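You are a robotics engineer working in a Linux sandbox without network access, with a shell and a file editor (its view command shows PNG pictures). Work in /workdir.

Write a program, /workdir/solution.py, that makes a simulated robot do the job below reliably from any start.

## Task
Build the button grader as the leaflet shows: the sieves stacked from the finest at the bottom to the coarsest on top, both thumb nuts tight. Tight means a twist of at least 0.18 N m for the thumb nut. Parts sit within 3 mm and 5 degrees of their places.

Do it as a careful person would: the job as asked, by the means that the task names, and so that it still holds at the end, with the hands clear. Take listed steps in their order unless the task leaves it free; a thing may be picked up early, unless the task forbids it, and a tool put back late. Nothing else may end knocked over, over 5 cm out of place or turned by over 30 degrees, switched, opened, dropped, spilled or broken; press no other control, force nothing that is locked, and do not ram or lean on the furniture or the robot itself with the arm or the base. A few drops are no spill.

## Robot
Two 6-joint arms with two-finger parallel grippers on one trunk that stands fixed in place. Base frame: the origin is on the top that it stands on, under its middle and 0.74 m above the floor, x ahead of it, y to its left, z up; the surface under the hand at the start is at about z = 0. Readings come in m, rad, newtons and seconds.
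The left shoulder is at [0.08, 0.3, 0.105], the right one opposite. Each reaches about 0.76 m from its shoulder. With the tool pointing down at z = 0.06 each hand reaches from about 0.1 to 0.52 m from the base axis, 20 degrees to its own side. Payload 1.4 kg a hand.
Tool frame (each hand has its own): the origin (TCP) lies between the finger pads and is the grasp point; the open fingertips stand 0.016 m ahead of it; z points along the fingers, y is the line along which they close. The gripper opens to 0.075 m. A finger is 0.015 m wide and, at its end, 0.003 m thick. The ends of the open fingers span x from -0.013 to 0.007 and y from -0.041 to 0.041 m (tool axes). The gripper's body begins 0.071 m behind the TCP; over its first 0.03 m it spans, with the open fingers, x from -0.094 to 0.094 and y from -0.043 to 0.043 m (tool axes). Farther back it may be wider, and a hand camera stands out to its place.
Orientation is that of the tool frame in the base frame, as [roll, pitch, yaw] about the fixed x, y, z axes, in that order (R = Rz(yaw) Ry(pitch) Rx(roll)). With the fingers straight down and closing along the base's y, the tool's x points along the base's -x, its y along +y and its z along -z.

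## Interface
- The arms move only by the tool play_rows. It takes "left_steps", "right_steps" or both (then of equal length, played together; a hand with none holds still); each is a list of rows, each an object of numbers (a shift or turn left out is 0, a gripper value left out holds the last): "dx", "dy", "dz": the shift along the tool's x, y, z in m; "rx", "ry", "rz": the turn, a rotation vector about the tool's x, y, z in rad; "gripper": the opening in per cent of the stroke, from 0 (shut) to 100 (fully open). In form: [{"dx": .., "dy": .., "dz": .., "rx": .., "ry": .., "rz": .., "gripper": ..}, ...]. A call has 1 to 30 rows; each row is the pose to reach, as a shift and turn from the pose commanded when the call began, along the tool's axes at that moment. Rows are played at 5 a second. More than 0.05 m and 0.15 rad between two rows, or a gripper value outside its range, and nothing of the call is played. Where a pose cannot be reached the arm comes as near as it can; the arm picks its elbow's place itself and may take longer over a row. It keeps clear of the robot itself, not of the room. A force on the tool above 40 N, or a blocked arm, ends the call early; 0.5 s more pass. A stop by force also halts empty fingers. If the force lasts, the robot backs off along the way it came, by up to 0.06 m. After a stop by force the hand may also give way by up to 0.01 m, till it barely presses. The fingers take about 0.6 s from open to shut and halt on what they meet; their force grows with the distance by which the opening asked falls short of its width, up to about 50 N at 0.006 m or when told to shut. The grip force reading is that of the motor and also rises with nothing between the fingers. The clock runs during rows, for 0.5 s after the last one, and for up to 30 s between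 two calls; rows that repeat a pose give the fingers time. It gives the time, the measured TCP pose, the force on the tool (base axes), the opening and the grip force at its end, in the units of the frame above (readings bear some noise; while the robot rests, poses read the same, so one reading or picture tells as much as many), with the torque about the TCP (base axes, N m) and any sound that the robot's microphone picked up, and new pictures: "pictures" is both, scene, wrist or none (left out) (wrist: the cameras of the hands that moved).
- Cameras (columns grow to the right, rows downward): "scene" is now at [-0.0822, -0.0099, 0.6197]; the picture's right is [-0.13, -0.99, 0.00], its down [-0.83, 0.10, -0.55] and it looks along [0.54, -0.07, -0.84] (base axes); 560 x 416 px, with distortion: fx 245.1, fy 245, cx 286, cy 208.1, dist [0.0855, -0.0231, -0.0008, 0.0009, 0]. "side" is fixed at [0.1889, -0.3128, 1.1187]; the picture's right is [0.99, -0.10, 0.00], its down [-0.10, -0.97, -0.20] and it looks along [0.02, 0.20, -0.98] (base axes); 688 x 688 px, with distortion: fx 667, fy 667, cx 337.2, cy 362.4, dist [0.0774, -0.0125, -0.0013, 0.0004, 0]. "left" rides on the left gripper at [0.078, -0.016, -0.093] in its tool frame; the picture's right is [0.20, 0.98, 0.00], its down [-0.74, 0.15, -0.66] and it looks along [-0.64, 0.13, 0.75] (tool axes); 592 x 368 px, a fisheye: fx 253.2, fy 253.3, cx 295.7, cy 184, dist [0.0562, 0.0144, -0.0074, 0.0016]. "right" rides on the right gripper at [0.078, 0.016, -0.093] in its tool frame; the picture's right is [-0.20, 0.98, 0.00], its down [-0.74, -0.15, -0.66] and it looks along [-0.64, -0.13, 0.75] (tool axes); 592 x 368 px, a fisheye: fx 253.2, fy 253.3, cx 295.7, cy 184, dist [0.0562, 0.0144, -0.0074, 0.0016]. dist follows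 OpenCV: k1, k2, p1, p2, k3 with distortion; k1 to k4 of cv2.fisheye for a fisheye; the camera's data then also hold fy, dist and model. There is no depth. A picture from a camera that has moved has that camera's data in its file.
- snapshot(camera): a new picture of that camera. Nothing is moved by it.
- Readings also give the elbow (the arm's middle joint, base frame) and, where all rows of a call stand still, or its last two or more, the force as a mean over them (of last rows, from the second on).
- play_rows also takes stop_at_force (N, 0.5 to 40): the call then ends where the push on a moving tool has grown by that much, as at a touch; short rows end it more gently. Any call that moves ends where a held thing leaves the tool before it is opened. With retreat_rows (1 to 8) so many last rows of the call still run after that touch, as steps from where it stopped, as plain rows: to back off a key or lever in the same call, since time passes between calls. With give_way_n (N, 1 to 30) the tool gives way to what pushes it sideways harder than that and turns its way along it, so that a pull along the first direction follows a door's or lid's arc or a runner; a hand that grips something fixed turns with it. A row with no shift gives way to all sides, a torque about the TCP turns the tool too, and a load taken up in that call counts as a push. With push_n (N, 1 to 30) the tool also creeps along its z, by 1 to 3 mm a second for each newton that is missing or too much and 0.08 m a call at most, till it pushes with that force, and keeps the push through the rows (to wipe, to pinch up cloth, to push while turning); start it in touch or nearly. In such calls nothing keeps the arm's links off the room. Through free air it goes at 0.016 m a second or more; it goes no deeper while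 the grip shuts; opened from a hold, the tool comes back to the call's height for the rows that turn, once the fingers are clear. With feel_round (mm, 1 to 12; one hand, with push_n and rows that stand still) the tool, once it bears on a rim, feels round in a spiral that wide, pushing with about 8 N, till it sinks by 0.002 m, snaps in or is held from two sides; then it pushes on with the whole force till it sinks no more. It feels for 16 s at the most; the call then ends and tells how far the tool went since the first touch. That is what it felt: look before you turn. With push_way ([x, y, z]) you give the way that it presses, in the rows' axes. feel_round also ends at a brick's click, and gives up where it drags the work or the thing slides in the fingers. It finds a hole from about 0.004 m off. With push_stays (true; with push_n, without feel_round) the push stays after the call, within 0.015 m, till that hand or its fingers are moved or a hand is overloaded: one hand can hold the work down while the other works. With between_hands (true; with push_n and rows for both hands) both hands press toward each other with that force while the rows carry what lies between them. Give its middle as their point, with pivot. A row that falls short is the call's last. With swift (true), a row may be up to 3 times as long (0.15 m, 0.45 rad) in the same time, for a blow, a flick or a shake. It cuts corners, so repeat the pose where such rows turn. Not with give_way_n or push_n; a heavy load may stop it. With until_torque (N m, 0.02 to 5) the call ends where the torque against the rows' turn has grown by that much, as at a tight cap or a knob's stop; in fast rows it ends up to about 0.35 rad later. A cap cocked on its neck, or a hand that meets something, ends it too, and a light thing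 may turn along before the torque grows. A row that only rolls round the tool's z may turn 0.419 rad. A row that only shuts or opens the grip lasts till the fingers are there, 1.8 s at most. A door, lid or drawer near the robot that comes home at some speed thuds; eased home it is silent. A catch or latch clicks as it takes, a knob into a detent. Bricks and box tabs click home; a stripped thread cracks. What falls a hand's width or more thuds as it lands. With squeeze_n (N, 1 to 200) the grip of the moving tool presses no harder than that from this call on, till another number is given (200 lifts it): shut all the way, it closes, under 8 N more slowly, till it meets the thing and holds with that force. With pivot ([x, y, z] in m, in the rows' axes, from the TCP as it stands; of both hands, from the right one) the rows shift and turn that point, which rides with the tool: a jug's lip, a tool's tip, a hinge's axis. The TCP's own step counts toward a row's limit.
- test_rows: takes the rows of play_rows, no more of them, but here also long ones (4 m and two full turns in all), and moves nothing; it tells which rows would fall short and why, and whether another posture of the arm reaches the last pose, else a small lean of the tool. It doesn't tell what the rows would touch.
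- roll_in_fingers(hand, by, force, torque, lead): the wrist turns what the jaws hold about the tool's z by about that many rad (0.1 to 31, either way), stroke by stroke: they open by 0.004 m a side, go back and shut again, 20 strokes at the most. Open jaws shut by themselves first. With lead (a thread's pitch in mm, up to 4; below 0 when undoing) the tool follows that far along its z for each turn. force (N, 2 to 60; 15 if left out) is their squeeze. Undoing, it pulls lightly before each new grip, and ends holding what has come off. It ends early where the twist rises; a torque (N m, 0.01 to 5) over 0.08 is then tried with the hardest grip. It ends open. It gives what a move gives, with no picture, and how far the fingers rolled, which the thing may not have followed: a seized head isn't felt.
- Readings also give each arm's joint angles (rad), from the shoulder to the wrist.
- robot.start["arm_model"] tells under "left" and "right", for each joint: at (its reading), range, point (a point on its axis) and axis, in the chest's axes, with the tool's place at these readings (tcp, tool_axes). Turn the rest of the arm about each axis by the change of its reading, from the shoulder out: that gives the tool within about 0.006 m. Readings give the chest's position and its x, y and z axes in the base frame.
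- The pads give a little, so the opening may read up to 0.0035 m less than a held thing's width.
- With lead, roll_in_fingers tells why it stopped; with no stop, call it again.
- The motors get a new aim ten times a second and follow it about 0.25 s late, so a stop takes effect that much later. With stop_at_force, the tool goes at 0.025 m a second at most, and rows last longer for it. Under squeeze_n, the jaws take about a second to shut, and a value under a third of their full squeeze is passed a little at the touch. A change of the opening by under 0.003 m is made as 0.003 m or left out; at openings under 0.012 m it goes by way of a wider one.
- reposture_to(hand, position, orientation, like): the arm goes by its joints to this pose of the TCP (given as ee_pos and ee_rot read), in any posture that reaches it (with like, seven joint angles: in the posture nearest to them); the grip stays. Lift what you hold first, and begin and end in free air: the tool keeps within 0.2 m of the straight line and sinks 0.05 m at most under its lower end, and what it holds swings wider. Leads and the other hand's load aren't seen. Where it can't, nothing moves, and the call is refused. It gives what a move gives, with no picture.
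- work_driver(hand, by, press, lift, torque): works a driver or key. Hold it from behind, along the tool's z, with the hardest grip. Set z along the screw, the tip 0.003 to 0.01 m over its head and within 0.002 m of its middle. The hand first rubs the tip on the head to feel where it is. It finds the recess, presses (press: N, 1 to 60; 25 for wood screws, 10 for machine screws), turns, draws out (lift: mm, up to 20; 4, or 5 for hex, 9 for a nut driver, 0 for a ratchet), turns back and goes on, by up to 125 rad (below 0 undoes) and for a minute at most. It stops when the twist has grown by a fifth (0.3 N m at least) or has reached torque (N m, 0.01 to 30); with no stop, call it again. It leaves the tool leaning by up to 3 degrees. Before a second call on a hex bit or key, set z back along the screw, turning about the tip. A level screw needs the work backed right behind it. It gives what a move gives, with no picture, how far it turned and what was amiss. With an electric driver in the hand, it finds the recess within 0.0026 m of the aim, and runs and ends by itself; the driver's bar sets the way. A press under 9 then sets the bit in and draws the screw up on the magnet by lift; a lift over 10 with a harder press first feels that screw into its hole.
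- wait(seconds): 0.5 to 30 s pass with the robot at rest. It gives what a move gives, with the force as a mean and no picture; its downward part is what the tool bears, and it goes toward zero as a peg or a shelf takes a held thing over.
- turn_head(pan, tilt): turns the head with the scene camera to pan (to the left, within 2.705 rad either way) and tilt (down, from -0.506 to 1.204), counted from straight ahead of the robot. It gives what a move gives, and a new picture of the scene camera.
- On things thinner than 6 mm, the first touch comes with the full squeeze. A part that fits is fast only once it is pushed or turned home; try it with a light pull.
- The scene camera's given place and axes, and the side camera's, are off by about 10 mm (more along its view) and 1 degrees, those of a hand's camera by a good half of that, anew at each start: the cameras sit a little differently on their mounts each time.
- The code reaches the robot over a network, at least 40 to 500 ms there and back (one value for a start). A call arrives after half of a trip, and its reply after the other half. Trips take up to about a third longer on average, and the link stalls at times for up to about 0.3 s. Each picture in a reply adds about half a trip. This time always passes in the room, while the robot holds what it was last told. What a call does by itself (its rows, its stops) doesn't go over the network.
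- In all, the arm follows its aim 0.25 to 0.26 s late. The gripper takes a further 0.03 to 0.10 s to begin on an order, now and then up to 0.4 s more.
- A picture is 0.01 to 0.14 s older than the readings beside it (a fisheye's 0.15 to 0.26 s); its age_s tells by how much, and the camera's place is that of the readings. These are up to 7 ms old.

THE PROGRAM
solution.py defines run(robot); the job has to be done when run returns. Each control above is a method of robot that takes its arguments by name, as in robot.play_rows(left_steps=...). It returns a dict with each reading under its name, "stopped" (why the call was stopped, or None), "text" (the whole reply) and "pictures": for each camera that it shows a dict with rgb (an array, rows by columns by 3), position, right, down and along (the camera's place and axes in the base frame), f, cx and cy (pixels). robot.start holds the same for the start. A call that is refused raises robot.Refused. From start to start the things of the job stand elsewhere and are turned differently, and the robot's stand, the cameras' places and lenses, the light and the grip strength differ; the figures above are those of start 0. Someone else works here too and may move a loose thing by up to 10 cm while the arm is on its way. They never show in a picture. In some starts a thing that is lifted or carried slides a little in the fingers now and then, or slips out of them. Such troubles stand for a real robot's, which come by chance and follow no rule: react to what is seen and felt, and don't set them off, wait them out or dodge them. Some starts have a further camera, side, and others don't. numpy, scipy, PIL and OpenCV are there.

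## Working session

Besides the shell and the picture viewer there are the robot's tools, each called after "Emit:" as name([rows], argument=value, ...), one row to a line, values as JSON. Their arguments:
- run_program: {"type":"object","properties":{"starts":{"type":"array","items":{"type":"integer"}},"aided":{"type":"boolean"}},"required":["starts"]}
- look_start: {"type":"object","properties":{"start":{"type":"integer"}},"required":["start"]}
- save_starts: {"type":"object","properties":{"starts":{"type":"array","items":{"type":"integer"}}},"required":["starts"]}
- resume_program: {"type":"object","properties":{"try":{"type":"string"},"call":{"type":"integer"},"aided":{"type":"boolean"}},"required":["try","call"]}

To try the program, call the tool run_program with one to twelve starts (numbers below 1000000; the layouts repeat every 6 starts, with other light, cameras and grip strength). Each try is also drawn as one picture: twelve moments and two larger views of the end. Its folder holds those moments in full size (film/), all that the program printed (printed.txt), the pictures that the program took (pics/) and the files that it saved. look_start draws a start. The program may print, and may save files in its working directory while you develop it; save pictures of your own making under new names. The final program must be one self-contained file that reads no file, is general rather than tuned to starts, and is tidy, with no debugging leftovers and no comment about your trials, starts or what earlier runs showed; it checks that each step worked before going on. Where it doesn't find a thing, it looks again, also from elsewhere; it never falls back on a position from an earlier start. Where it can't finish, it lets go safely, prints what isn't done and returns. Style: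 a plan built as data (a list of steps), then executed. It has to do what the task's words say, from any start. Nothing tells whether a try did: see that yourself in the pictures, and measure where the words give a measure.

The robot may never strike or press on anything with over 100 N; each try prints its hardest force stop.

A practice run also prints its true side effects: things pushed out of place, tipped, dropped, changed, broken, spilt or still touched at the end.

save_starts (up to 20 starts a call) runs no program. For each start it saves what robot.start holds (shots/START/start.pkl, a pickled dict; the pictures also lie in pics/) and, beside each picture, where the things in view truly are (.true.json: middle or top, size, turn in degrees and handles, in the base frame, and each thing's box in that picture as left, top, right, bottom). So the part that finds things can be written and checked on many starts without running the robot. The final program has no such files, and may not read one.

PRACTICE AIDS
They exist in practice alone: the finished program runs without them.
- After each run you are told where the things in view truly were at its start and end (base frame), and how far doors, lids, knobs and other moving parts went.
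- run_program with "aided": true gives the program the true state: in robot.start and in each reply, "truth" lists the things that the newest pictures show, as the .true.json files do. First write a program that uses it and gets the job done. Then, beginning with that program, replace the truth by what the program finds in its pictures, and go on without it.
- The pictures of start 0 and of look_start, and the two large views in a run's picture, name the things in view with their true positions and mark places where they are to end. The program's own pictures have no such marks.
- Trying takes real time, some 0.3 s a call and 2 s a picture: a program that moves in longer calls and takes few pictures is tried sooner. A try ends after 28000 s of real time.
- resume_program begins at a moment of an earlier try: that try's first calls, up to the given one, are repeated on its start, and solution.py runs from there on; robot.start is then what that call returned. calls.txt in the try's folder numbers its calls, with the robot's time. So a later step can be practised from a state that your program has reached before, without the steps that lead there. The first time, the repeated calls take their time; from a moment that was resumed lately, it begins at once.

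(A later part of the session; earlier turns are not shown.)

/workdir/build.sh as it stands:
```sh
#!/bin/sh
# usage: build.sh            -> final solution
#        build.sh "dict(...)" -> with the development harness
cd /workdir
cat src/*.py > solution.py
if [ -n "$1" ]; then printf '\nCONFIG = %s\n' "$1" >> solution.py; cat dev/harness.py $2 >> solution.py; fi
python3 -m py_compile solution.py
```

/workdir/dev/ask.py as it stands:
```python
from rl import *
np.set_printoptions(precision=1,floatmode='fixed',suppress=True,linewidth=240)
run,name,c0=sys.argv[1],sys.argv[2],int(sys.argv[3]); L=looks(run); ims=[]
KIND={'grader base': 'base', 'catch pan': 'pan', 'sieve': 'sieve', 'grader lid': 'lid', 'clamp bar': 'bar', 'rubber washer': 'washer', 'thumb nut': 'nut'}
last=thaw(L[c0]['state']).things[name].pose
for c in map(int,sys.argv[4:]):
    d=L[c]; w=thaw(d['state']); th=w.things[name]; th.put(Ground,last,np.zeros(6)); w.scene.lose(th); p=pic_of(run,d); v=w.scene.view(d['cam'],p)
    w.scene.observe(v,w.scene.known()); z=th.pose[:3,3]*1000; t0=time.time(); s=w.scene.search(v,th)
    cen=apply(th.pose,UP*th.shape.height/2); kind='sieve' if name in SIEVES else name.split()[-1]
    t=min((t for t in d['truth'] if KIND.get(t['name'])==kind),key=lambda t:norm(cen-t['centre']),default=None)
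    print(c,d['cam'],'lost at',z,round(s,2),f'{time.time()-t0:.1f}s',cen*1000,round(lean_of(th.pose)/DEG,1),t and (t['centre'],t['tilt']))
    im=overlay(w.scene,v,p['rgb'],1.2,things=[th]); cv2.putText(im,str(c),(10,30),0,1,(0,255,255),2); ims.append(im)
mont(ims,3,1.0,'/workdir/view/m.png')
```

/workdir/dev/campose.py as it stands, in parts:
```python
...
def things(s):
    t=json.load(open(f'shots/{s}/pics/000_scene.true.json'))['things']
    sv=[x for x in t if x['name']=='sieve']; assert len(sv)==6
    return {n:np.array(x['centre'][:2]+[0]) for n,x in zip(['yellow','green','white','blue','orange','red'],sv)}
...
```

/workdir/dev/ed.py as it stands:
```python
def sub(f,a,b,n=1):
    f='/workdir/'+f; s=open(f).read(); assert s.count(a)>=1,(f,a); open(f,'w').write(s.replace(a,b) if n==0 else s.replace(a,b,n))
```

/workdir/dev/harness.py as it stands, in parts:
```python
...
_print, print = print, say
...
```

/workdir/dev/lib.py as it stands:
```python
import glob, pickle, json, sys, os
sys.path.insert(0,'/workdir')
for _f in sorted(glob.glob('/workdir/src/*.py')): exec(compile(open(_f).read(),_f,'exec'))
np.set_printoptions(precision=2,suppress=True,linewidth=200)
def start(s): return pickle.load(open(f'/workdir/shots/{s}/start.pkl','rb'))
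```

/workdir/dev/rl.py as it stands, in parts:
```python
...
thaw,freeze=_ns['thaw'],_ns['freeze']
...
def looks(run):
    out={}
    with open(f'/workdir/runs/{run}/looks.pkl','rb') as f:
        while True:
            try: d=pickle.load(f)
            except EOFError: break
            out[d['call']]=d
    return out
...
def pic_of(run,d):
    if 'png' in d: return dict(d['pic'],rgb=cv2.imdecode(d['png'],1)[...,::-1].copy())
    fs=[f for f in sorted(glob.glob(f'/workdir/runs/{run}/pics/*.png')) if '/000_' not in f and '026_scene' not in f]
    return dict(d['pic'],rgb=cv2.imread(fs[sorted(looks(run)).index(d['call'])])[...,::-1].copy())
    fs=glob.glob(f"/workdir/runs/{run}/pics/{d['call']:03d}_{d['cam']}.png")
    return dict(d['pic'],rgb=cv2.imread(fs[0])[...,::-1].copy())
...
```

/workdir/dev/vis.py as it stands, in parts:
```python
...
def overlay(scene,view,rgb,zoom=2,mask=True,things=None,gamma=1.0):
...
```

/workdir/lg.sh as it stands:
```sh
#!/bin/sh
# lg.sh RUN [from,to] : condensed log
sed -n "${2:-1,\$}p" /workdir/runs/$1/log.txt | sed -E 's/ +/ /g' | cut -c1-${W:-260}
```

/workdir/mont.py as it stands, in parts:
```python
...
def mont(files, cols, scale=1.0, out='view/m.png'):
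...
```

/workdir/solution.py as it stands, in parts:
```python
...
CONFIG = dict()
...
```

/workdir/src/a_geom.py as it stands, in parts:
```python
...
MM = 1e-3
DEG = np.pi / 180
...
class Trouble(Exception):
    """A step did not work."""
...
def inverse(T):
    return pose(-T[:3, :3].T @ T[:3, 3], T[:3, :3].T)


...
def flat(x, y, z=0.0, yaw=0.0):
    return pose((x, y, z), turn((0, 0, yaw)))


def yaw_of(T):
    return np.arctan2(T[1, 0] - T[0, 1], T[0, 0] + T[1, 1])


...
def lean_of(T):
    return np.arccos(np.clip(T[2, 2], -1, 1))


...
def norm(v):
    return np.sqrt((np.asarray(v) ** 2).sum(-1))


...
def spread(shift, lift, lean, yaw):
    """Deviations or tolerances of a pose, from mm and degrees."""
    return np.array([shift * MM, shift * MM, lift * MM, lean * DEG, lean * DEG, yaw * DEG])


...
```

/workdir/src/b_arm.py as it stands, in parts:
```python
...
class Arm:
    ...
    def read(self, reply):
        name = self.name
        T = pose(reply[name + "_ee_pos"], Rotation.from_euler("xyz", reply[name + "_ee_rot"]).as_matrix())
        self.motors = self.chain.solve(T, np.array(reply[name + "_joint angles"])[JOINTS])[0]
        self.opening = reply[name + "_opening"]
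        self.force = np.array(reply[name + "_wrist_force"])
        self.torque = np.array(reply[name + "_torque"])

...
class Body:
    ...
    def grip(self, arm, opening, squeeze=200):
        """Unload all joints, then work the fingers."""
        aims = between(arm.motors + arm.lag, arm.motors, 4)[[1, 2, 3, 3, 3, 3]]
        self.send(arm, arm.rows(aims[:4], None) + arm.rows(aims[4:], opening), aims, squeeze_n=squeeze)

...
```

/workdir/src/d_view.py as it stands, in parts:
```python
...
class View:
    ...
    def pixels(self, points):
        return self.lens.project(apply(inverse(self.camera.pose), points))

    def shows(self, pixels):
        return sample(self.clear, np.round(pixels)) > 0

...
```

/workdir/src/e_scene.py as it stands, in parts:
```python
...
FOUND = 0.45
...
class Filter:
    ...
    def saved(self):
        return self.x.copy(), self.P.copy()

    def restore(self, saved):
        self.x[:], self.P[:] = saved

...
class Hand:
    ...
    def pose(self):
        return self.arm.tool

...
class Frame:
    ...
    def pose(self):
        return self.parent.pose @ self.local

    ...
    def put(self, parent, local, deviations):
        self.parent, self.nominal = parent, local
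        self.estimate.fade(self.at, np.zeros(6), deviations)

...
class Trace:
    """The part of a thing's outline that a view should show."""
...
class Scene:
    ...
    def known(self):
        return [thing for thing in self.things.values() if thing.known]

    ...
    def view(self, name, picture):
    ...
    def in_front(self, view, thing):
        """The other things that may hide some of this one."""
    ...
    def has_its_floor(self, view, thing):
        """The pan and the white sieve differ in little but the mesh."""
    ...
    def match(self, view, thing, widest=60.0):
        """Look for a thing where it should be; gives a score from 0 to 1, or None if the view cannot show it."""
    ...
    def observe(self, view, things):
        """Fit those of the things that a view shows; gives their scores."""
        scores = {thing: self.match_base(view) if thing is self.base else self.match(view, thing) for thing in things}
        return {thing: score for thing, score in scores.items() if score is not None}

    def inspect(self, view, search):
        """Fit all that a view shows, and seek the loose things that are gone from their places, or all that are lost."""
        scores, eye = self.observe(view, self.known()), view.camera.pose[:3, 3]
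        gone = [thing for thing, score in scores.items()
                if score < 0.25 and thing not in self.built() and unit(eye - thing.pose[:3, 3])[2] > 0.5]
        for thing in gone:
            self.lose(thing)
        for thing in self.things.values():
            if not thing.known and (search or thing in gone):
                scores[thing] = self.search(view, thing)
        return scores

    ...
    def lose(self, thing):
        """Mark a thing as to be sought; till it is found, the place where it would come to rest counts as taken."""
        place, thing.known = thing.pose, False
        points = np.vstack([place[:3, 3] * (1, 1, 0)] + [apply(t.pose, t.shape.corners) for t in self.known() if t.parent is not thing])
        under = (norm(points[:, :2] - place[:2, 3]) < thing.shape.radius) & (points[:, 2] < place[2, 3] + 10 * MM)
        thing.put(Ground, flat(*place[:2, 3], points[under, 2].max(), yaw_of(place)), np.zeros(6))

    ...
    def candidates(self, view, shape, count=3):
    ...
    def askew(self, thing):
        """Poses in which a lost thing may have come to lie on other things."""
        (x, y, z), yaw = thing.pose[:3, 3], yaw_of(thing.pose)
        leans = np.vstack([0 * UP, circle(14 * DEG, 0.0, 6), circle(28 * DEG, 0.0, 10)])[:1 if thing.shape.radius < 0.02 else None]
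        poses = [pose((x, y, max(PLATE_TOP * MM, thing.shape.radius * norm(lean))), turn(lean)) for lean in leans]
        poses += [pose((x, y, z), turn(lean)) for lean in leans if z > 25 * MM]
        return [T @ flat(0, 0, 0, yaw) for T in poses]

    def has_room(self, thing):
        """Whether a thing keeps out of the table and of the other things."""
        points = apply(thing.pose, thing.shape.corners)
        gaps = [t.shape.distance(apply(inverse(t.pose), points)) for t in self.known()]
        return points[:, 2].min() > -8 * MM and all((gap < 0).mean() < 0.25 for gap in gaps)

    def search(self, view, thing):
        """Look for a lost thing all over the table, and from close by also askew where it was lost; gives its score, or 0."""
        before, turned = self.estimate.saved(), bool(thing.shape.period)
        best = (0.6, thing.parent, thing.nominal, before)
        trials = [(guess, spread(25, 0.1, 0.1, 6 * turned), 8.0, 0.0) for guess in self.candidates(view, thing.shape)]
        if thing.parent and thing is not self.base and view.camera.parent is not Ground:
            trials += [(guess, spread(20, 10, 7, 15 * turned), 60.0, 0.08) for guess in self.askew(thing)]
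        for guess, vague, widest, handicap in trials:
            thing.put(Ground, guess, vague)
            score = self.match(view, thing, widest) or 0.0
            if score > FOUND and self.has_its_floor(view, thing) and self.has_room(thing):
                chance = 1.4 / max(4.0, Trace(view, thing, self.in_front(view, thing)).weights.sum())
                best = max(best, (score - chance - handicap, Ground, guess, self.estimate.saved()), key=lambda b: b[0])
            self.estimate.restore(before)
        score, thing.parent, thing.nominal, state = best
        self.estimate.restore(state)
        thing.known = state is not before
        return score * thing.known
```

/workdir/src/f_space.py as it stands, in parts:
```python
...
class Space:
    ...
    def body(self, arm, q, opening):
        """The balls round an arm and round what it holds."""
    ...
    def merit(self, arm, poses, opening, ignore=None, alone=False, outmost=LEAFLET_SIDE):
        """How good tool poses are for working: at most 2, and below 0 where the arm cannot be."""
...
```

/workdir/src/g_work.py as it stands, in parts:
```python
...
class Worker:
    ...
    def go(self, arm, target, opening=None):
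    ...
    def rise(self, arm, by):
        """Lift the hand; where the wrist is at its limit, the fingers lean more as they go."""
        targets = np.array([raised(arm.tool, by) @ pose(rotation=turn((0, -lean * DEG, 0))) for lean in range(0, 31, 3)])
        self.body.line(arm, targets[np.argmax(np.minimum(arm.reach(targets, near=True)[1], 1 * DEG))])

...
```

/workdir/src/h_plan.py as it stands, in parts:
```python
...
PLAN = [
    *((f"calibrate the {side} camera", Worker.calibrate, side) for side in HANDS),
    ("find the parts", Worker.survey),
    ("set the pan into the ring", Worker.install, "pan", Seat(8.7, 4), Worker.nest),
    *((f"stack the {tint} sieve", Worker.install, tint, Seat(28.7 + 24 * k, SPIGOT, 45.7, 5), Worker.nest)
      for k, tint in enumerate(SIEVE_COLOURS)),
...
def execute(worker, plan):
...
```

View /workdir/view/m.png

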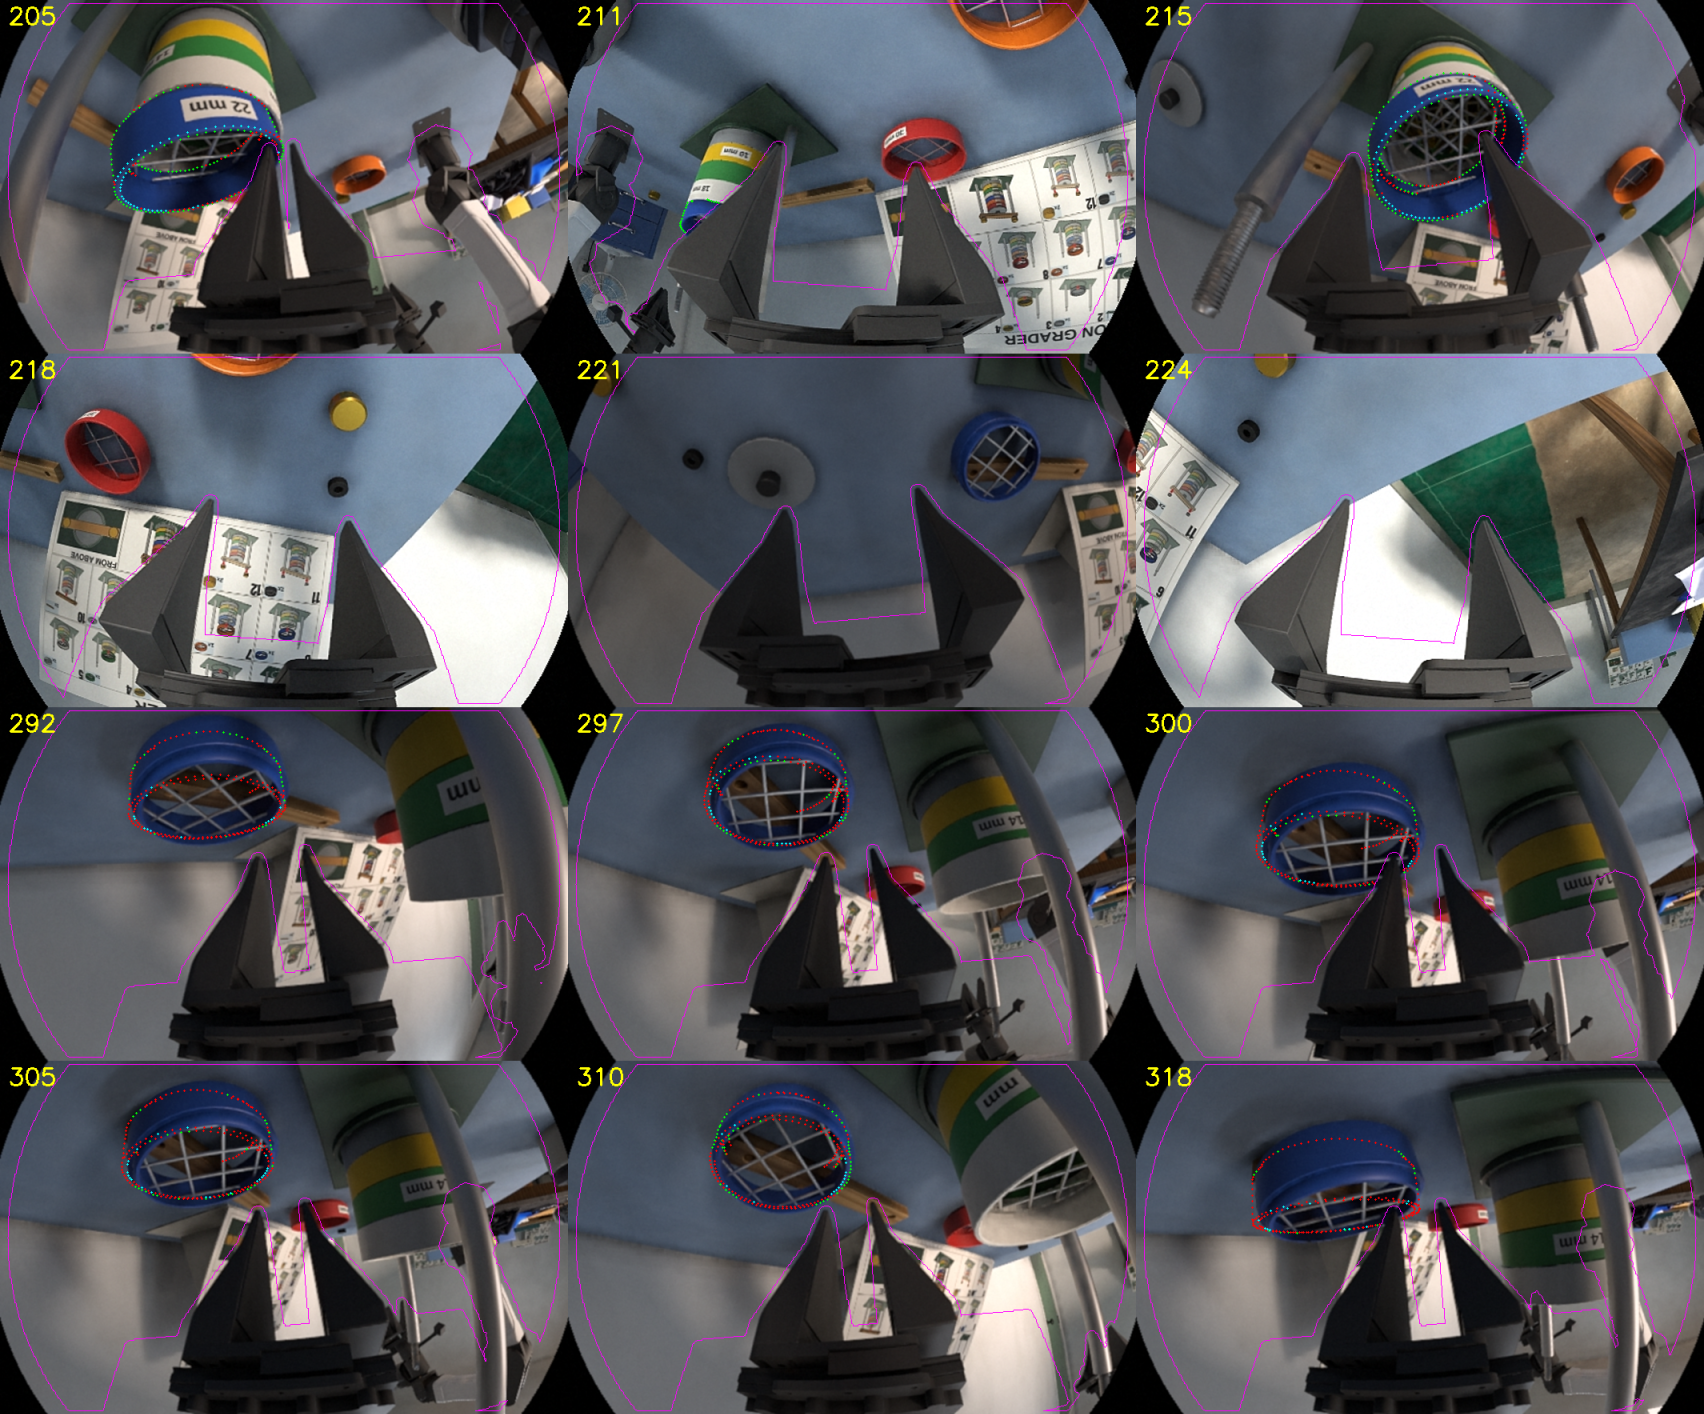

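```bash
cd /workdir && python3 - <<'E'
f='src/e_scene.py'
s=open(f).read()
a=s.index("    def search(self, view, thing):")
s=s[:a]+'''    def try_out(self, view, thing, guesses, vague, widest, share):
        """Put a thing at the best of the guesses that show at least a share of it and fit well; gives its score, or 0."""
        before = self.estimate.saved()
        best = (0.6, thing.parent, thing.nominal, before)
        for guess in guesses:
            thing.put(Ground, guess, vague)
            score = self.match(view, thing, widest) or 0.0
            trace = Trace(view, thing, self.in_front(view, thing))
            if score > FOUND and trace.share > share and self.has_its_floor(view, thing) and self.has_room(thing):
                chance = 1.4 / max(4.0, trace.weights.sum())
                best = max(best, (score - chance, Ground, guess, self.estimate.saved()), key=lambda b: b[0])
            self.estimate.restore(before)
        score, thing.parent, thing.nominal, state = best
        self.estimate.restore(state)
        thing.known = state is not before
        return score * thing.known

    def search(self, view, thing):
        """Look for a thing all over the table, and from a hand also askew where it was lost; gives its score, or 0."""
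        turned = bool(thing.shape.period)
        score = self.try_out(view, thing, self.candidates(view, thing.shape), spread(25, 0.1, 0.1, 6 * turned), 8.0, 0.0)
        if score or not thing.parent or thing is self.base or view.camera.parent is Ground:
            return score
        return self.try_out(view, thing, self.askew(thing), spread(20, 10, 7, 15 * turned), 60.0, 0.4)

'''
open(f,'w').write(s)
E
python3 dev/ask.py 026_start19 blue 205 205 211 215
cat > dev/fp.py <<'E'
from rl import *
np.set_printoptions(precision=1,floatmode='fixed',suppress=True,linewidth=240)
rng=np.random.default_rng(int(sys.argv[1])); n=0; hits=0; ims=[]
for run in sys.argv[2:]:
    L=looks(run); ks=[k for k in sorted(L) if L[k]['cam']!='scene' and k>30]
    for c in rng.choice(ks,25):
        d=L[c]; w=thaw(d['state']); p=pic_of(run,d); v=w.scene.view(d['cam'],p); w.scene.observe(v,w.scene.known())
        loose=[t for t in w.scene.known() if t is not w.base and t.parent is Ground]
        if not loose: continue
        for _ in range(3):
            th=loose[rng.integers(len(loose))]; real=th.pose; state=(th.nominal,w.scene.estimate.saved())
            for _ in range(200):
                q=np.r_[rng.uniform((0.1,-0.5),(0.45,0.5)),0.0]
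                if v.shows(v.pixels(q[None]))[0] and norm(q-v.camera.pose[:3,3])<0.32 and norm(q-real[:3,3])>0.1: break
            else: continue
            th.put(Ground,flat(*q[:2],0.25,rng.uniform(0,3)),np.zeros(6)); w.scene.lose(th); n+=1
            s=w.scene.try_out(v,th,w.scene.askew(th),spread(20,10,7,15*bool(th.shape.period)),60.0,0.4)
            if s and norm(th.pose[:3,3]-real[:3,3])>0.015:
                hits+=1; print(run,c,th.name,round(s,2),th.pose[:3,3]*1000,round(lean_of(th.pose)/DEG),real[:3,3]*1000)
                ims.append(overlay(w.scene,v,p['rgb'],1.0,things=[th]))
            th.nominal,th.known=state[0],True; w.scene.estimate.restore(state[1])
print(hits,'of',n)
if ims: mont(ims[:9],3,1.0,'/workdir/view/m.png')
E
time python3 dev/fp.py 0 026_start12 026_start13 026_start14 026_start15 026_start16 026_start17
```

```text
205 right lost at [241.1 -71.3 106.6] 0.69 1.7s [242.7 -77.1 117.9] 15.3 ([0.248, -0.07, 0.119], 15)
211 left lost at [241.1 -71.3 106.6] 0.0 1.2s [241.1 -71.3 121.3] 0.0 ([0.248, -0.07, 0.119], 15)
215 right lost at [241.1 -71.3 106.6] 0.7 2.0s [242.3 -78.4 118.8] 14.9 ([0.248, -0.07, 0.119], 15)
026_start12 42 lid 0.65 [ 182.4 -239.8    9.2] 10 [ 386.1 -388.8    0.0]
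026_start12 292 lid 0.85 [444.0 -21.5  63.0] 16 [ 385.6 -390.1    0.1]
026_start13 35 left washer 0.76 [372.5 384.3  -0.4] 1 [ 305.1 -482.2   -0.0]
026_start13 97 blue 0.75 [ 129.3 -267.5   73.3] 10 [ 394.8 -274.7   -0.1]
026_start14 87 right nut 0.68 [409.3 259.8   3.5] 5 [ 291.7 -503.7   -0.0]
5 of 192
real	2m13.933s
user	3m54.103s
sys	0m0.742s
```

View /workdir/view/m.png

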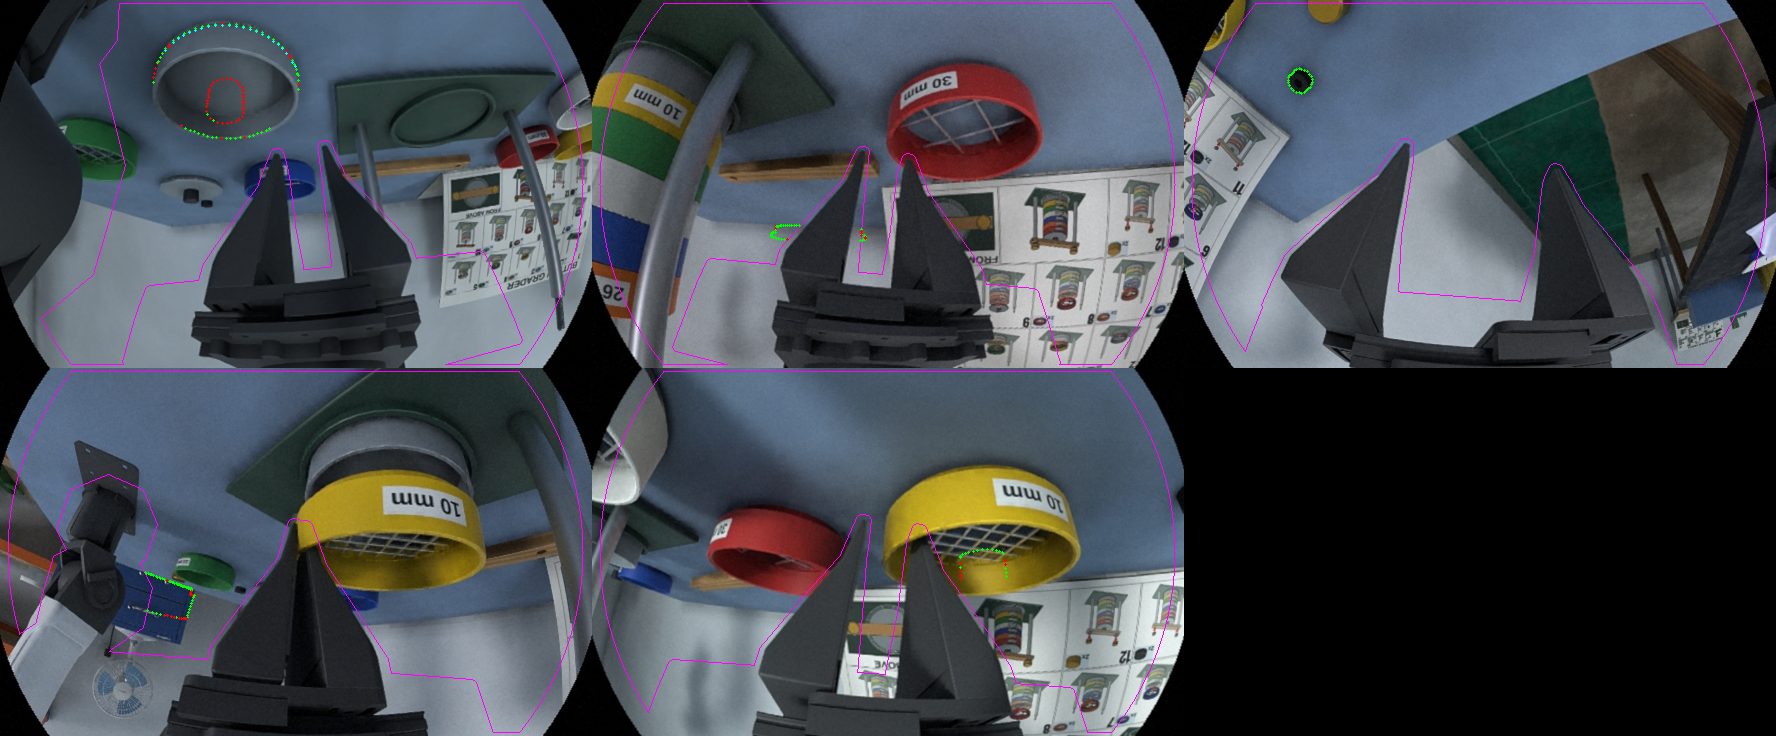

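```bash
cd /workdir && python3 - <<'E'
import sys; sys.path.insert(0,'dev')
from ed import sub
f='src/e_scene.py'
s=open(f).read()
a=s.index("    def search(self, view, thing):")
s=s[:a]+'''    def search(self, view, thing, thorough):
        """Look for a thing all over the table, and from close above also askew where it was lost; gives its score, or 0."""
        turned = bool(thing.shape.period)
        score = self.try_out(view, thing, self.candidates(view, thing.shape), spread(25, 0.1, 0.1, 6 * turned), 8.0, 0.0)
        if thorough and not score and thing.parent and thing is not self.base:
            away = view.camera.pose[:3, 3] - thing.pose[:3, 3]
            if norm(away) < min(0.3, 2 * away[2]):
                return self.try_out(view, thing, self.askew(thing), spread(20, 10, 7, 15 * turned), 60.0, 0.4)
        return score

'''
open(f,'w').write(s)
sub(f,"scores[thing] = self.search(view, thing)","scores[thing] = self.search(view, thing, search)")
sub('dev/ask.py',"s=w.scene.search(v,th)","s=w.scene.search(v,th,True)")
E
python3 dev/ask.py 026_start19 blue 205 205 211 215; ls runs/026_start19/*.pkl runs/026_start13/ck* runs/026_start14/ck* runs/026_start18/ck* | tr '\n' ' '; ls dev/x*.py; cat dev/x9.py 2>/dev/null | head -30
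```

```text
205 right lost at [241.1 -71.3 106.6] 0.69 1.6s [242.7 -77.1 117.9] 15.3 ([0.248, -0.07, 0.119], 15)
211 left lost at [241.1 -71.3 106.6] 0.0 0.1s [241.1 -71.3 121.3] 0.0 ([0.248, -0.07, 0.119], 15)
215 right lost at [241.1 -71.3 106.6] 0.7 1.7s [242.3 -78.4 118.8] 14.9 ([0.248, -0.07, 0.119], 15)
runs/026_start13/ck_0.pkl runs/026_start13/ck_107.pkl runs/026_start13/ck_141.pkl runs/026_start13/ck_16.pkl runs/026_start13/ck_175.pkl runs/026_start13/ck_214.pkl runs/026_start13/ck_284.pkl runs/026_start13/ck_320.pkl runs/026_start13/ck_356.pkl runs/026_start13/ck_38.pkl runs/026_start13/ck_406.pkl runs/026_start13/ck_452.pkl runs/026_start13/ck_498.pkl runs/026_start13/ck_536.pkl runs/026_start13/ck_581.pkl runs/026_start13/ck_71.pkl runs/026_start13/ck_764.pkl runs/026_start13/ck_8.pkl runs/026_start13/ck_936.pkl runs/026_start13/ck_937.pkl runs/026_start14/ck_0.pkl runs/026_start14/ck_109.pkl runs/026_start14/ck_146.pkl runs/026_start14/ck_16.pkl runs/026_start14/ck_190.pkl runs/026_start14/ck_218.pkl runs/026_start14/ck_265.pkl runs/026_start14/ck_333.pkl runs/026_start14/ck_368.pkl runs/026_start14/ck_38.pkl runs/026_start14/ck_422.pkl runs/026_start14/ck_474.pkl runs/026_start14/ck_523.pkl runs/026_start14/ck_566.pkl runs/026_start14/ck_623.pkl runs/026_start14/ck_77.pkl runs/026_start14/ck_788.pkl runs/026_start14/ck_8.pkl runs/026_start14/ck_957.pkl runs/026_start14/ck_958.pkl runs/026_start18/ck_0.pkl runs/026_start18/ck_1014.pkl runs/026_start18/ck_1015.pkl runs/026_start18/ck_16.pkl runs/026_start18/ck_174.pkl runs/026_start18/ck_210.pkl runs/026_start18/ck_260.pkl runs/026_start18/ck_299.pkl runs/026_start18/ck_336.pkl runs/026_start18/ck_365.pkl runs/026_start18/ck_38.pkl runs/026_start18/ck_392.pkl runs/026_start18/ck_514.pkl runs/026_start18/ck_566.pkl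 runs/026_start18/ck_615.pkl runs/026_start18/ck_653.pkl runs/026_start18/ck_692.pkl runs/026_start18/ck_71.pkl runs/026_start18/ck_8.pkl runs/026_start18/ck_852.pkl runs/026_start19/ck_0.pkl runs/026_start19/ck_107.pkl runs/026_start19/ck_139.pkl runs/026_start19/ck_16.pkl runs/026_start19/ck_172.pkl runs/026_start19/ck_319.pkl runs/026_start19/ck_38.pkl runs/026_start19/ck_69.pkl runs/026_start19/ck_8.pkl runs/026_start19/looks.pkl runs/026_start19/trail.pkl dev/x1.py
dev/x2.py
dev/x3.py
dev/xlib.py
```

```bash
cd /workdir && python3 - <<'E'
import sys; sys.path.insert(0,'dev')
from rl import *
L=looks('026_start19'); pickle.dump((7,L[205]['state']),open('runs/026_start19/ck_205.pkl','wb'))
E
cat > dev/xdrop.py <<'E'

DROPS = CONFIG.get('drops', {})


def fetch(self, arm, place, _fetch=Worker.fetch):
    spot = DROPS.pop(arm.held.name, None)
    if spot is None:
        return _fetch(self, arm, place)
    T = self.base.pose @ flat(*np.array(spot) * MM, yaw_of(place))
    poses = [T @ flat(0, 0, 0, a * DEG) @ inverse(arm.held.local) for a in range(-180, 180, 10)]
    self.go(arm, poses[np.argmax(self.space.merit(arm, poses, arm.opening))])
    self.body.grip(arm, arm.opening + 12 * MM)
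    self.body.grip(arm, 0.0)
    raise Trouble('dropped on purpose')


Worker.fetch = fetch
E
cat dev/xdrop.py > dev/x4.py; cat >> dev/x4.py <<'E'


def experiment(worker):
    arm, th = worker.arms['right'], worker.things['blue']
    worker.scene.lose(th); worker.body.grip(arm, 0.020); worker.rise(arm, 30 * MM)
    execute(worker, PLAN[7:16])
E
./build.sh "dict(resume=('026_start19',205),drops={'orange':(70,95,70),'red':(-70,-100,90),'lid':(15,10,205),'left washer':(75,50,250),'left nut':(-70,45,265)})" dev/x4.py
```

```text
(no output)
```

Emit:
resume_program(try="026_start19", call=205, aided=true)

```text
start 19: the program ran to its end; ended at 964 s after 352 calls; force stops 0; side effects: none; picture: runs/027_start19/film.png
truly, at the start (base frame, m): grader base middle [0.246, -0.065, 0.118], turned -96.0 degrees; catch pan middle [0.212, -0.249, 0.013], turned -85.0 degrees; sieve middle [0.369, 0.258, 0.015], turned -111.0 degrees; sieve middle [0.223, -0.397, 0.015], turned -115.0 degrees; sieve middle [0.206, 0.129, 0.015], turned -90.0 degrees; sieve middle [0.407, -0.262, 0.015], turned -88.0 degrees; sieve middle [0.216, 0.269, 0.015], turned -89.0 degrees; sieve middle [0.368, 0.13, 0.015], turned -72.0 degrees; grader lid middle [0.366, -0.397, 0.014], turned -89.0 degrees; clamp bar middle [0.409, -0.083, 0.007], turned -96.0 degrees; rubber washer middle [0.369, 0.392, 0.005], turned -63.0 degrees; rubber washer middle [0.317, -0.476, 0.005], turned -95.0 degrees; thumb nut middle [0.28, 0.367, 0.009], turned -84.0 degrees; thumb nut middle [0.195, -0.517, 0.009], turned -121.0 degrees; leaflet middle [0.554, 0.213, 0.133], turned -90.0 degrees
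truly, at the end (base frame, m): grader base middle [0.246, -0.065, 0.118], turned -96.0 degrees; catch pan middle [0.246, -0.065, 0.022], turned -46.0 degrees; sieve middle [0.246, -0.065, 0.044], turned -145.0 degrees; sieve middle [0.246, -0.065, 0.068], turned -3.0 degrees; sieve middle [0.247, -0.064, 0.092], turned -110.0 degrees; sieve middle [0.247, -0.065, 0.116], turned -29.0 degrees; sieve middle [0.247, -0.065, 0.14], turned -151.0 degrees; sieve middle [0.246, -0.065, 0.164], turned -66.0 degrees; grader lid middle [0.246, -0.065, 0.187], turned -25.0 degrees; clamp bar middle [0.246, -0.066, 0.21], turned -96.0 degrees; rubber washer middle [0.209, 0.013, 0.014], turned -146.0 degrees; rubber washer middle [0.317, -0.476, 0.005], turned -95.0 degrees; thumb nut middle [0.28, 0.367, 0.009], turned -84.0 degrees; thumb nut middle [0.195, -0.517, 0.009], turned -121.0 degrees; leaflet middle [0.554, 0.213, 0.133], turned -90.0 degrees
truly, parts that move: light switch rocker turns from -7 (shut) to 7 (open) degrees: 7 at the start, 7 to 7 on the way, 7 at the end
[264] Trying to stack the orange sieve: dropped on purpose.
[331] Trying to stack the red sieve: dropped on purpose.
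[387] Trying to put the lid on: dropped on purpose.
[495] Trying to put the left washer on: dropped on purpose.
[555] Trying to put the left washer on: no hand can bring the left washer to its place.
[555] Trying to put the left washer on: no hand can bring the left washer to its place.
[555] Trying to put the left washer on: no hand can bring the left washer to its place.
[555] Trying to put the left washer on: no hand can bring the left washer to its place.
[555] Trying to put the left washer on: no hand can bring the left washer to its place.
[555] Trying to put the left washer on: no hand can bring the left washer to its place.
[557] Not done: put the left washer on; put the right washer on; start the left nut; start the right nut.
```

```bash
cd /workdir && W=210 ./lg.sh 027_start19 | sed -E 's/ (yellow|green|white|pan):[0-9.]+//g' | awk -F'[][ ]' '$2<=420 || ($2>=490 && $2<=520) || $2>=550' | grep -v hover | cut -c1-180
```

```text
[207 361s] STEP 7 stack the blue sieve t=361 pics=0 cpu=1 real=3
[210 364s] look right base:0.87 red:0.52 blue:0.71 | base [-4.3 -7.1 0.5] tilt 0.1/0 yaw -1.4; blue [-5.0 -6.5 -1.4] tilt 15.3/15;
[210 364s] chose 4.43 right 155.0 [ -5.5 -48.5 29.7 0.0 0.0 0.0]
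[213 370s] look right base:0.81 blue:0.73 | base [-4.3 -7.1 0.5] tilt 0.1/0 yaw -1.4; blue [-5.2 -7.1 -0.9] tilt 15.4/15;
[216 374s] look right base:0.84 blue:0.68 | base [-4.4 -7.3 0.5] tilt 0.1/0 yaw -1.3; blue [-5.6 -7.5 -0.7] tilt 15.2/15;
[219 378s] look right base:0.88 blue:0.68 | base [-4.5 -7.4 0.6] tilt 0.1/0 yaw -1.3; blue [-5.5 -7.6 -0.8] tilt 15.1/15;
[223 384s] look right base:0.84 blue:0.73 | blue [-5.2 -6.9 -0.7] tilt 14.8/15; base [-4.6 -7.6 0.6] tilt 0.1/0 yaw -1.3;
[226 389s] look right base:0.81 blue:0.61 | blue [-5.4 -6.2 -1.1] tilt 4.3/4; base [-4.5 -7.6 0.6] tilt 0.1/0 yaw -1.3;
[229 392s] look right base:0.92 blue:0.62 | blue [-5.8 -6.8 0.2] tilt 5.4/5; base [-4.7 -7.6 0.6] tilt 0.1/0 yaw -1.3;
[233 397s] look right base:0.85 blue:0.64 | blue [-5.4 -6.7 -1.0] tilt 5.3/5; base [-4.7 -7.6 0.6] tilt 0.1/0 yaw -1.3;
[236 400s] look right base:0.87 blue:0.64 | blue [-5.4 -6.8 -1.6] tilt 5.1/5; base [-4.7 -7.6 0.6] tilt 0.1/0 yaw -1.4;
[238 404s] down [ 0.5 0.3 -0.8 0.5 -0.9 -0.1]
[239 406s] drawn [ 0.4 -0.6 -1.3 0.3 0.1 -1.0]
[241 407s] look right base:0.85 blue:0.68 | blue [-5.7 -6.7 -1.4] tilt 4.9/5; base [-4.8 -7.7 0.6] tilt 0.1/0 yaw -1.4;
[241 407s] seen [ 0.4 -0.8 -1.5 0.3 0.1 -0.9]
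[244 411s] look right base:0.89 blue:0.58 | base [-4.7 -7.5 0.6] tilt 0.1/0 yaw -1.6; blue [-5.9 -6.7 -1.1] tilt 0.3/0;
[244 411s] sits [-0.4 1.1 -0.9] 0.3 -0.62 0.58
[246 415s] STEP 8 stack the orange sieve t=415 pics=11 cpu=8 real=71
[246 415s] chose 5.08 left 155.0 [ -5.5 -48.5 29.7 0.0 0.0 0.0]
[250 426s] look left base:0.76 orange:0.90 | base [-4.3 -6.8 0.6] tilt 0.1/0 yaw -1.6; orange [ 2.6 -5.4 -0.3] tilt 0.1/0;
[253 430s] look left base:0.76 orange:0.88 | base [-4.2 -6.9 0.6] tilt 0.1/0 yaw -1.7; orange [ 2.7 -5.6 -0.3] tilt 0.1/0;
[256 433s] look left base:0.79 orange:0.84 | base [-4.2 -7.0 0.6] tilt 0.1/0 yaw -1.7; orange [ 2.4 -5.6 -0.3] tilt 0.1/0;
[261 441s] look left base:0.74 orange:0.80 | orange [ 4.4 -5.4 0.5] tilt 1.7/2; base [-4.2 -6.8 0.6] tilt 0.1/0 yaw -1.7;
[264 451s] Trying to stack the orange sieve: dropped on purpose.
[267 454s] look left base:0.36 orange:0.90 | base [-4.7 -6.5 0.6] tilt 0.1/0 yaw -1.8; orange [-2.8 -5.0 0.7] tilt 6.5/6;
[267 454s] chose 4.84 left 160.0 [ -4.6 -48.5 30.1 0.0 0.0 0.0]
[270 460s] look left base:0.72 orange:0.89 | base [-4.8 -6.2 0.6] tilt 0.1/0 yaw -1.8; orange [-2.8 -4.4 0.1] tilt 6.4/6;
[273 463s] look left base:0.76 orange:0.87 | base [-4.9 -6.2 0.6] tilt 0.1/0 yaw -1.8; orange [-2.7 -4.6 0.0] tilt 6.5/6;
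[276 467s] look left base:0.81 orange:0.83 | base [-4.9 -6.2 0.6] tilt 0.1/0 yaw -1.8; orange [-2.5 -4.5 -0.7] tilt 6.7/6;
[281 474s] look left base:0.59 orange:0.82 | orange [-1.9 -4.5 0.6] tilt 7.3/7; base [-5.0 -6.1 0.6] tilt 0.1/0 yaw -1.8;
[284 481s] look left base:0.73 orange:0.86 | orange [-5.5 -6.2 -0.5] tilt 4.6/5; base [-4.9 -6.0 0.6] tilt 0.1/0 yaw -1.8;
[287 485s] look left base:0.71 blue:0.60 orange:0.88 | orange [-5.4 -6.3 -0.4] tilt 4.1/4; base [-4.8 -6.1 0.6] tilt 0.1/0 yaw -1.8;
[290 488s] look left base:0.72 blue:0.53 orange:0.89 | orange [-4.8 -5.9 -0.5] tilt 4.2/4; base [-4.8 -6.1 0.6] tilt 0.1/0 yaw -1.8;
[293 492s] look left base:0.73 blue:0.60 orange:0.85 | orange [-5.4 -7.0 -1.1] tilt 4.9/5; base [-4.8 -6.2 0.6] tilt 0.1/0 yaw -1.8;
[297 497s] look left base:0.73 orange:0.85 | orange [-5.1 -6.8 -0.5] tilt 5.0/5; base [-4.7 -6.2 0.6] tilt 0.1/0 yaw -1.8;
[301 502s] look left base:0.73 orange:0.87 | orange [-5.0 -6.6 -0.7] tilt 5.1/5; base [-4.7 -6.2 0.6] tilt 0.1/0 yaw -1.8;
[303 506s] down [-0.7 -1.1 -1.9 -1.0 -0.1 0.1]
[308 513s] drawn [-0.7 -0.4 -0.6 -1.1 -0.4 -0.9]
[310 514s] look left base:0.71 orange:0.84 | orange [-4.6 -6.6 -0.8] tilt 4.4/5; base [-4.7 -6.3 0.6] tilt 0.1/0 yaw -1.8;
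[310 514s] seen [-1.1 -0.4 -0.6 -1.1 -0.4 -0.8]
[313 518s] look left base:0.72 orange:0.87 | base [-4.6 -6.3 0.6] tilt 0.1/0 yaw -1.7; orange [-5.4 -6.1 -0.4] tilt 0.4/0;
[313 518s] sits [ 0.3 -1.2 -0.2] 0.36 0.07 0.87
[315 523s] STEP 9 stack the red sieve t=523 pics=28 cpu=19 real=202
[315 523s] chose 4.85 left 155.0 [-5.5 48.5 29.7 0.0 0.0 0.0]
[318 530s] look left base:0.99 red:0.81 | base [-4.5 -5.9 0.6] tilt 0.1/0 yaw -1.6; red [-0.4 -9.9 -0.3] tilt 0.2/0;
[321 533s] look left base:0.97 red:0.79 | base [-4.5 -5.9 0.6] tilt 0.1/0 yaw -1.6; red [-0.1 -9.9 -0.3] tilt 0.2/0;
[324 536s] look left base:1.00 red:0.76 | base [-4.6 -5.9 0.6] tilt 0.1/0 yaw -1.5; red [ -0.2 -10.1 -0.3] tilt 0.2/0;
[328 542s] look left base:0.92 red:0.70 | red [-0.3 -9.2 0.2] tilt 0.9/1; base [-4.6 -5.9 0.6] tilt 0.1/0 yaw -1.5;
[331 553s] Trying to stack the red sieve: dropped on purpose.
[335 564s] look right base:0.66 red:0.77 | base [-4.6 -6.1 0.6] tilt 0.1/0 yaw -1.7; red [-8.2 -8.2 -0.4] tilt 7.0/6;
[335 564s] chose 4.98 right 160.0 [ -4.6 -48.5 30.1 0.0 0.0 0.0]
[338 571s] look right base:0.69 red:0.73 | base [-3.9 -6.4 0.6] tilt 0.1/0 yaw -1.6; red [-7.3 -8.3 -0.7] tilt 6.1/6;
[341 575s] look right base:0.69 red:0.75 | base [-3.8 -6.4 0.6] tilt 0.1/0 yaw -1.6; red [-6.9 -8.0 -1.0] tilt 5.7/6;
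[344 579s] look right base:0.57 red:0.71 | base [-4.1 -6.3 0.6] tilt 0.1/0 yaw -1.6; red [-6.8 -8.0 -1.0] tilt 5.6/6;
[348 585s] look right base:0.80 blue:0.50 red:0.78 | red [-7.2 -7.7 -1.1] tilt 7.0/8; base [-3.9 -6.3 0.6] tilt 0.1/0 yaw -1.5;
[351 591s] look right base:0.78 red:0.74 | red [-4.3 -6.7 -0.4] tilt 3.7/4; base [-3.7 -6.7 0.6] tilt 0.1/0 yaw -1.5;
[354 595s] look right base:0.85 red:0.71 | red [-4.3 -6.4 -0.2] tilt 4.6/5; base [-3.6 -6.8 0.6] tilt 0.1/0 yaw -1.4;
[357 599s] look right base:0.84 red:0.74 | red [-3.9 -6.4 0.0] tilt 4.8/5; base [-3.6 -6.9 0.6] tilt 0.1/0 yaw -1.4;
[359 602s] down [ 0.1 1.2 -2.0 0.9 -1.0 0.3]
[364 610s] drawn [-0.2 0.0 -0.5 1.2 -2.1 0.6]
[366 611s] look right base:0.84 red:0.66 | red [-3.9 -6.6 -0.0] tilt 2.6/2; base [-3.6 -6.9 0.6] tilt 0.1/0 yaw -1.4;
[366 611s] seen [-0.7 -0.2 -0.6 1.0 -2.1 0.6]
[369 615s] look right base:0.84 orange:0.53 red:0.73 | base [-3.7 -6.8 0.6] tilt 0.1/0 yaw -1.4; red [-3.7 -6.2 -0.1] tilt 0.4/0;
[369 615s] sits [-0.4 -1.1 0.2] 0.39 0.5 0.73
[371 620s] STEP 10 put the lid on t=620 pics=42 cpu=31 real=352
[371 620s] chose 5.76 right 155.0 [-5.5 0.0 28.7 0.0 0.0 0.0]
[374 625s] look right lid:0.96 | base [-3.8 -7.5 0.6] tilt 0.1/0 yaw -1.4; lid [-13.2 -8.6 -0.3] tilt 0.2/0;
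[377 628s] look right lid:0.92 | base [-3.7 -7.6 0.6] tilt 0.1/0 yaw -1.4; lid [-12.8 -8.9 -0.3] tilt 0.2/0;
[380 632s] look right lid:0.87 | base [-3.7 -7.5 0.6] tilt 0.1/0 yaw -1.3; lid [-12.6 -8.7 -0.3] tilt 0.2/0;
[384 638s] look right lid:0.89 | lid [-11.4 -8.1 0.2] tilt 1.6/1; base [-3.7 -7.5 0.6] tilt 0.1/0 yaw -1.3;
[387 649s] Trying to put the lid on: dropped on purpose.
[391 654s] look right base:0.80 orange:0.35 red:0.16 lid:0.80 | base [-3.7 -7.9 0.6] tilt 0.1/0 yaw -1.7; lid [-3.5 -6.3 0.4] tilt 15.3/17;
[391 654s] chose 5.15 right 155.0 [-5.5 0.0 28.7 0.0 0.0 0.0]
[394 660s] look right base:0.80 orange:0.52 lid:0.82 | base [-3.5 -7.7 0.6] tilt 0.1/0 yaw -1.8; lid [-3.0 -6.3 0.1] tilt 15.4/17;
[397 664s] look right base:0.84 lid:0.76 | base [-3.6 -7.5 0.6] tilt 0.1/0 yaw -1.7; lid [-3.7 -6.2 1.0] tilt 15.4/17;
[400 668s] look right base:0.86 orange:0.56 lid:0.68 | base [-3.5 -7.4 0.6] tilt 0.1/0 yaw -1.7; lid [-3.8 -6.1 0.7] tilt 15.5/17;
[405 675s] look right base:0.79 lid:0.66 | lid [-2.8 -7.1 -0.4] tilt 15.3/16; base [-3.5 -7.4 0.6] tilt 0.1/0 yaw -1.6;
[408 680s] look right base:0.87 lid:0.74 | lid [-3.9 -7.8 0.3] tilt 4.7/5; base [-3.6 -7.3 0.6] tilt 0.1/0 yaw -1.7;
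[411 684s] look right base:0.78 orange:0.58 red:0.49 lid:0.76 | lid [-3.7 -7.7 0.6] tilt 4.5/5; base [-3.6 -7.4 0.6] tilt 0.1/0 yaw -1.7;
[414 687s] look right base:0.78 orange:0.55 red:0.51 lid:0.77 | lid [-4.6 -7.5 1.2] tilt 4.4/5; base [-3.6 -7.3 0.6] tilt 0.1/0 yaw -1.7;
[416 690s] down [ 0.0 1.0 -2.1 0.8 -1.0 0.5]
[491 806s] look left left washer:0.68 | left washer [ 6.2 -9.4 -0.4] tilt 0.4/1; base [-4.0 -5.7 0.6] tilt 0.1/0 yaw -1.0;
[495 818s] Trying to put the left washer on: dropped on purpose.
[498 823s] look left base:0.57 left washer:0.00 | base [-4.0 -5.5 0.6] tilt 0.1/0 yaw -1.1;
[501 830s] look scene base:0.35 blue:0.59 left washer:0.00 | base [-3.7 -6.1 0.6] tilt 0.1/0 yaw -1.1;
[504 837s] look left base:0.68 left washer:0.00 | base [-3.5 -6.0 0.6] tilt 0.1/0 yaw -1.2;
[508 850s] look right base:0.77 left washer:0.00 | base [-3.8 -6.3 0.6] tilt 0.1/0 yaw -1.4;
[511 856s] look left left washer:0.00 | base [-3.8 -6.2 0.6] tilt 0.1/0 yaw -1.4;
[514 864s] look right base:0.90 left washer:0.00 | base [-3.8 -6.5 0.6] tilt 0.1/0 yaw -1.4;
[517 869s] look left left washer:0.00 | base [-3.9 -6.3 0.6] tilt 0.1/0 yaw -1.3;
[520 874s] look right left washer:0.00 | base [-4.1 -6.5 0.6] tilt 0.1/0 yaw -1.4;
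[552 943s] look right left washer:0.00 | base [-4.7 -6.3 0.6] tilt 0.2/0 yaw -1.6;
[555 951s] look left base:0.67 left washer:0.82 | base [-4.8 -6.3 0.6] tilt 0.2/0 yaw -1.6; left washer [-3.8 -4.8 0.3] tilt 2.1/0;
[555 951s] Trying to put the left washer on: no hand can bring the left washer to its place.
[555 951s] Trying to put the left washer on: no hand can bring the left washer to its place.
[555 951s] Trying to put the left washer on: no hand can bring the left washer to its place.
[555 951s] Trying to put the left washer on: no hand can bring the left washer to its place.
[555 951s] Trying to put the left washer on: no hand can bring the left washer to its place.
[555 951s] Trying to put the left washer on: no hand can bring the left washer to its place.
[555 951s] STEP None let go safely t=951 pics=97 cpu=70 real=775
[557 964s] Not done: put the left washer on; put the right washer on; start the left nut; start the right nut.
```

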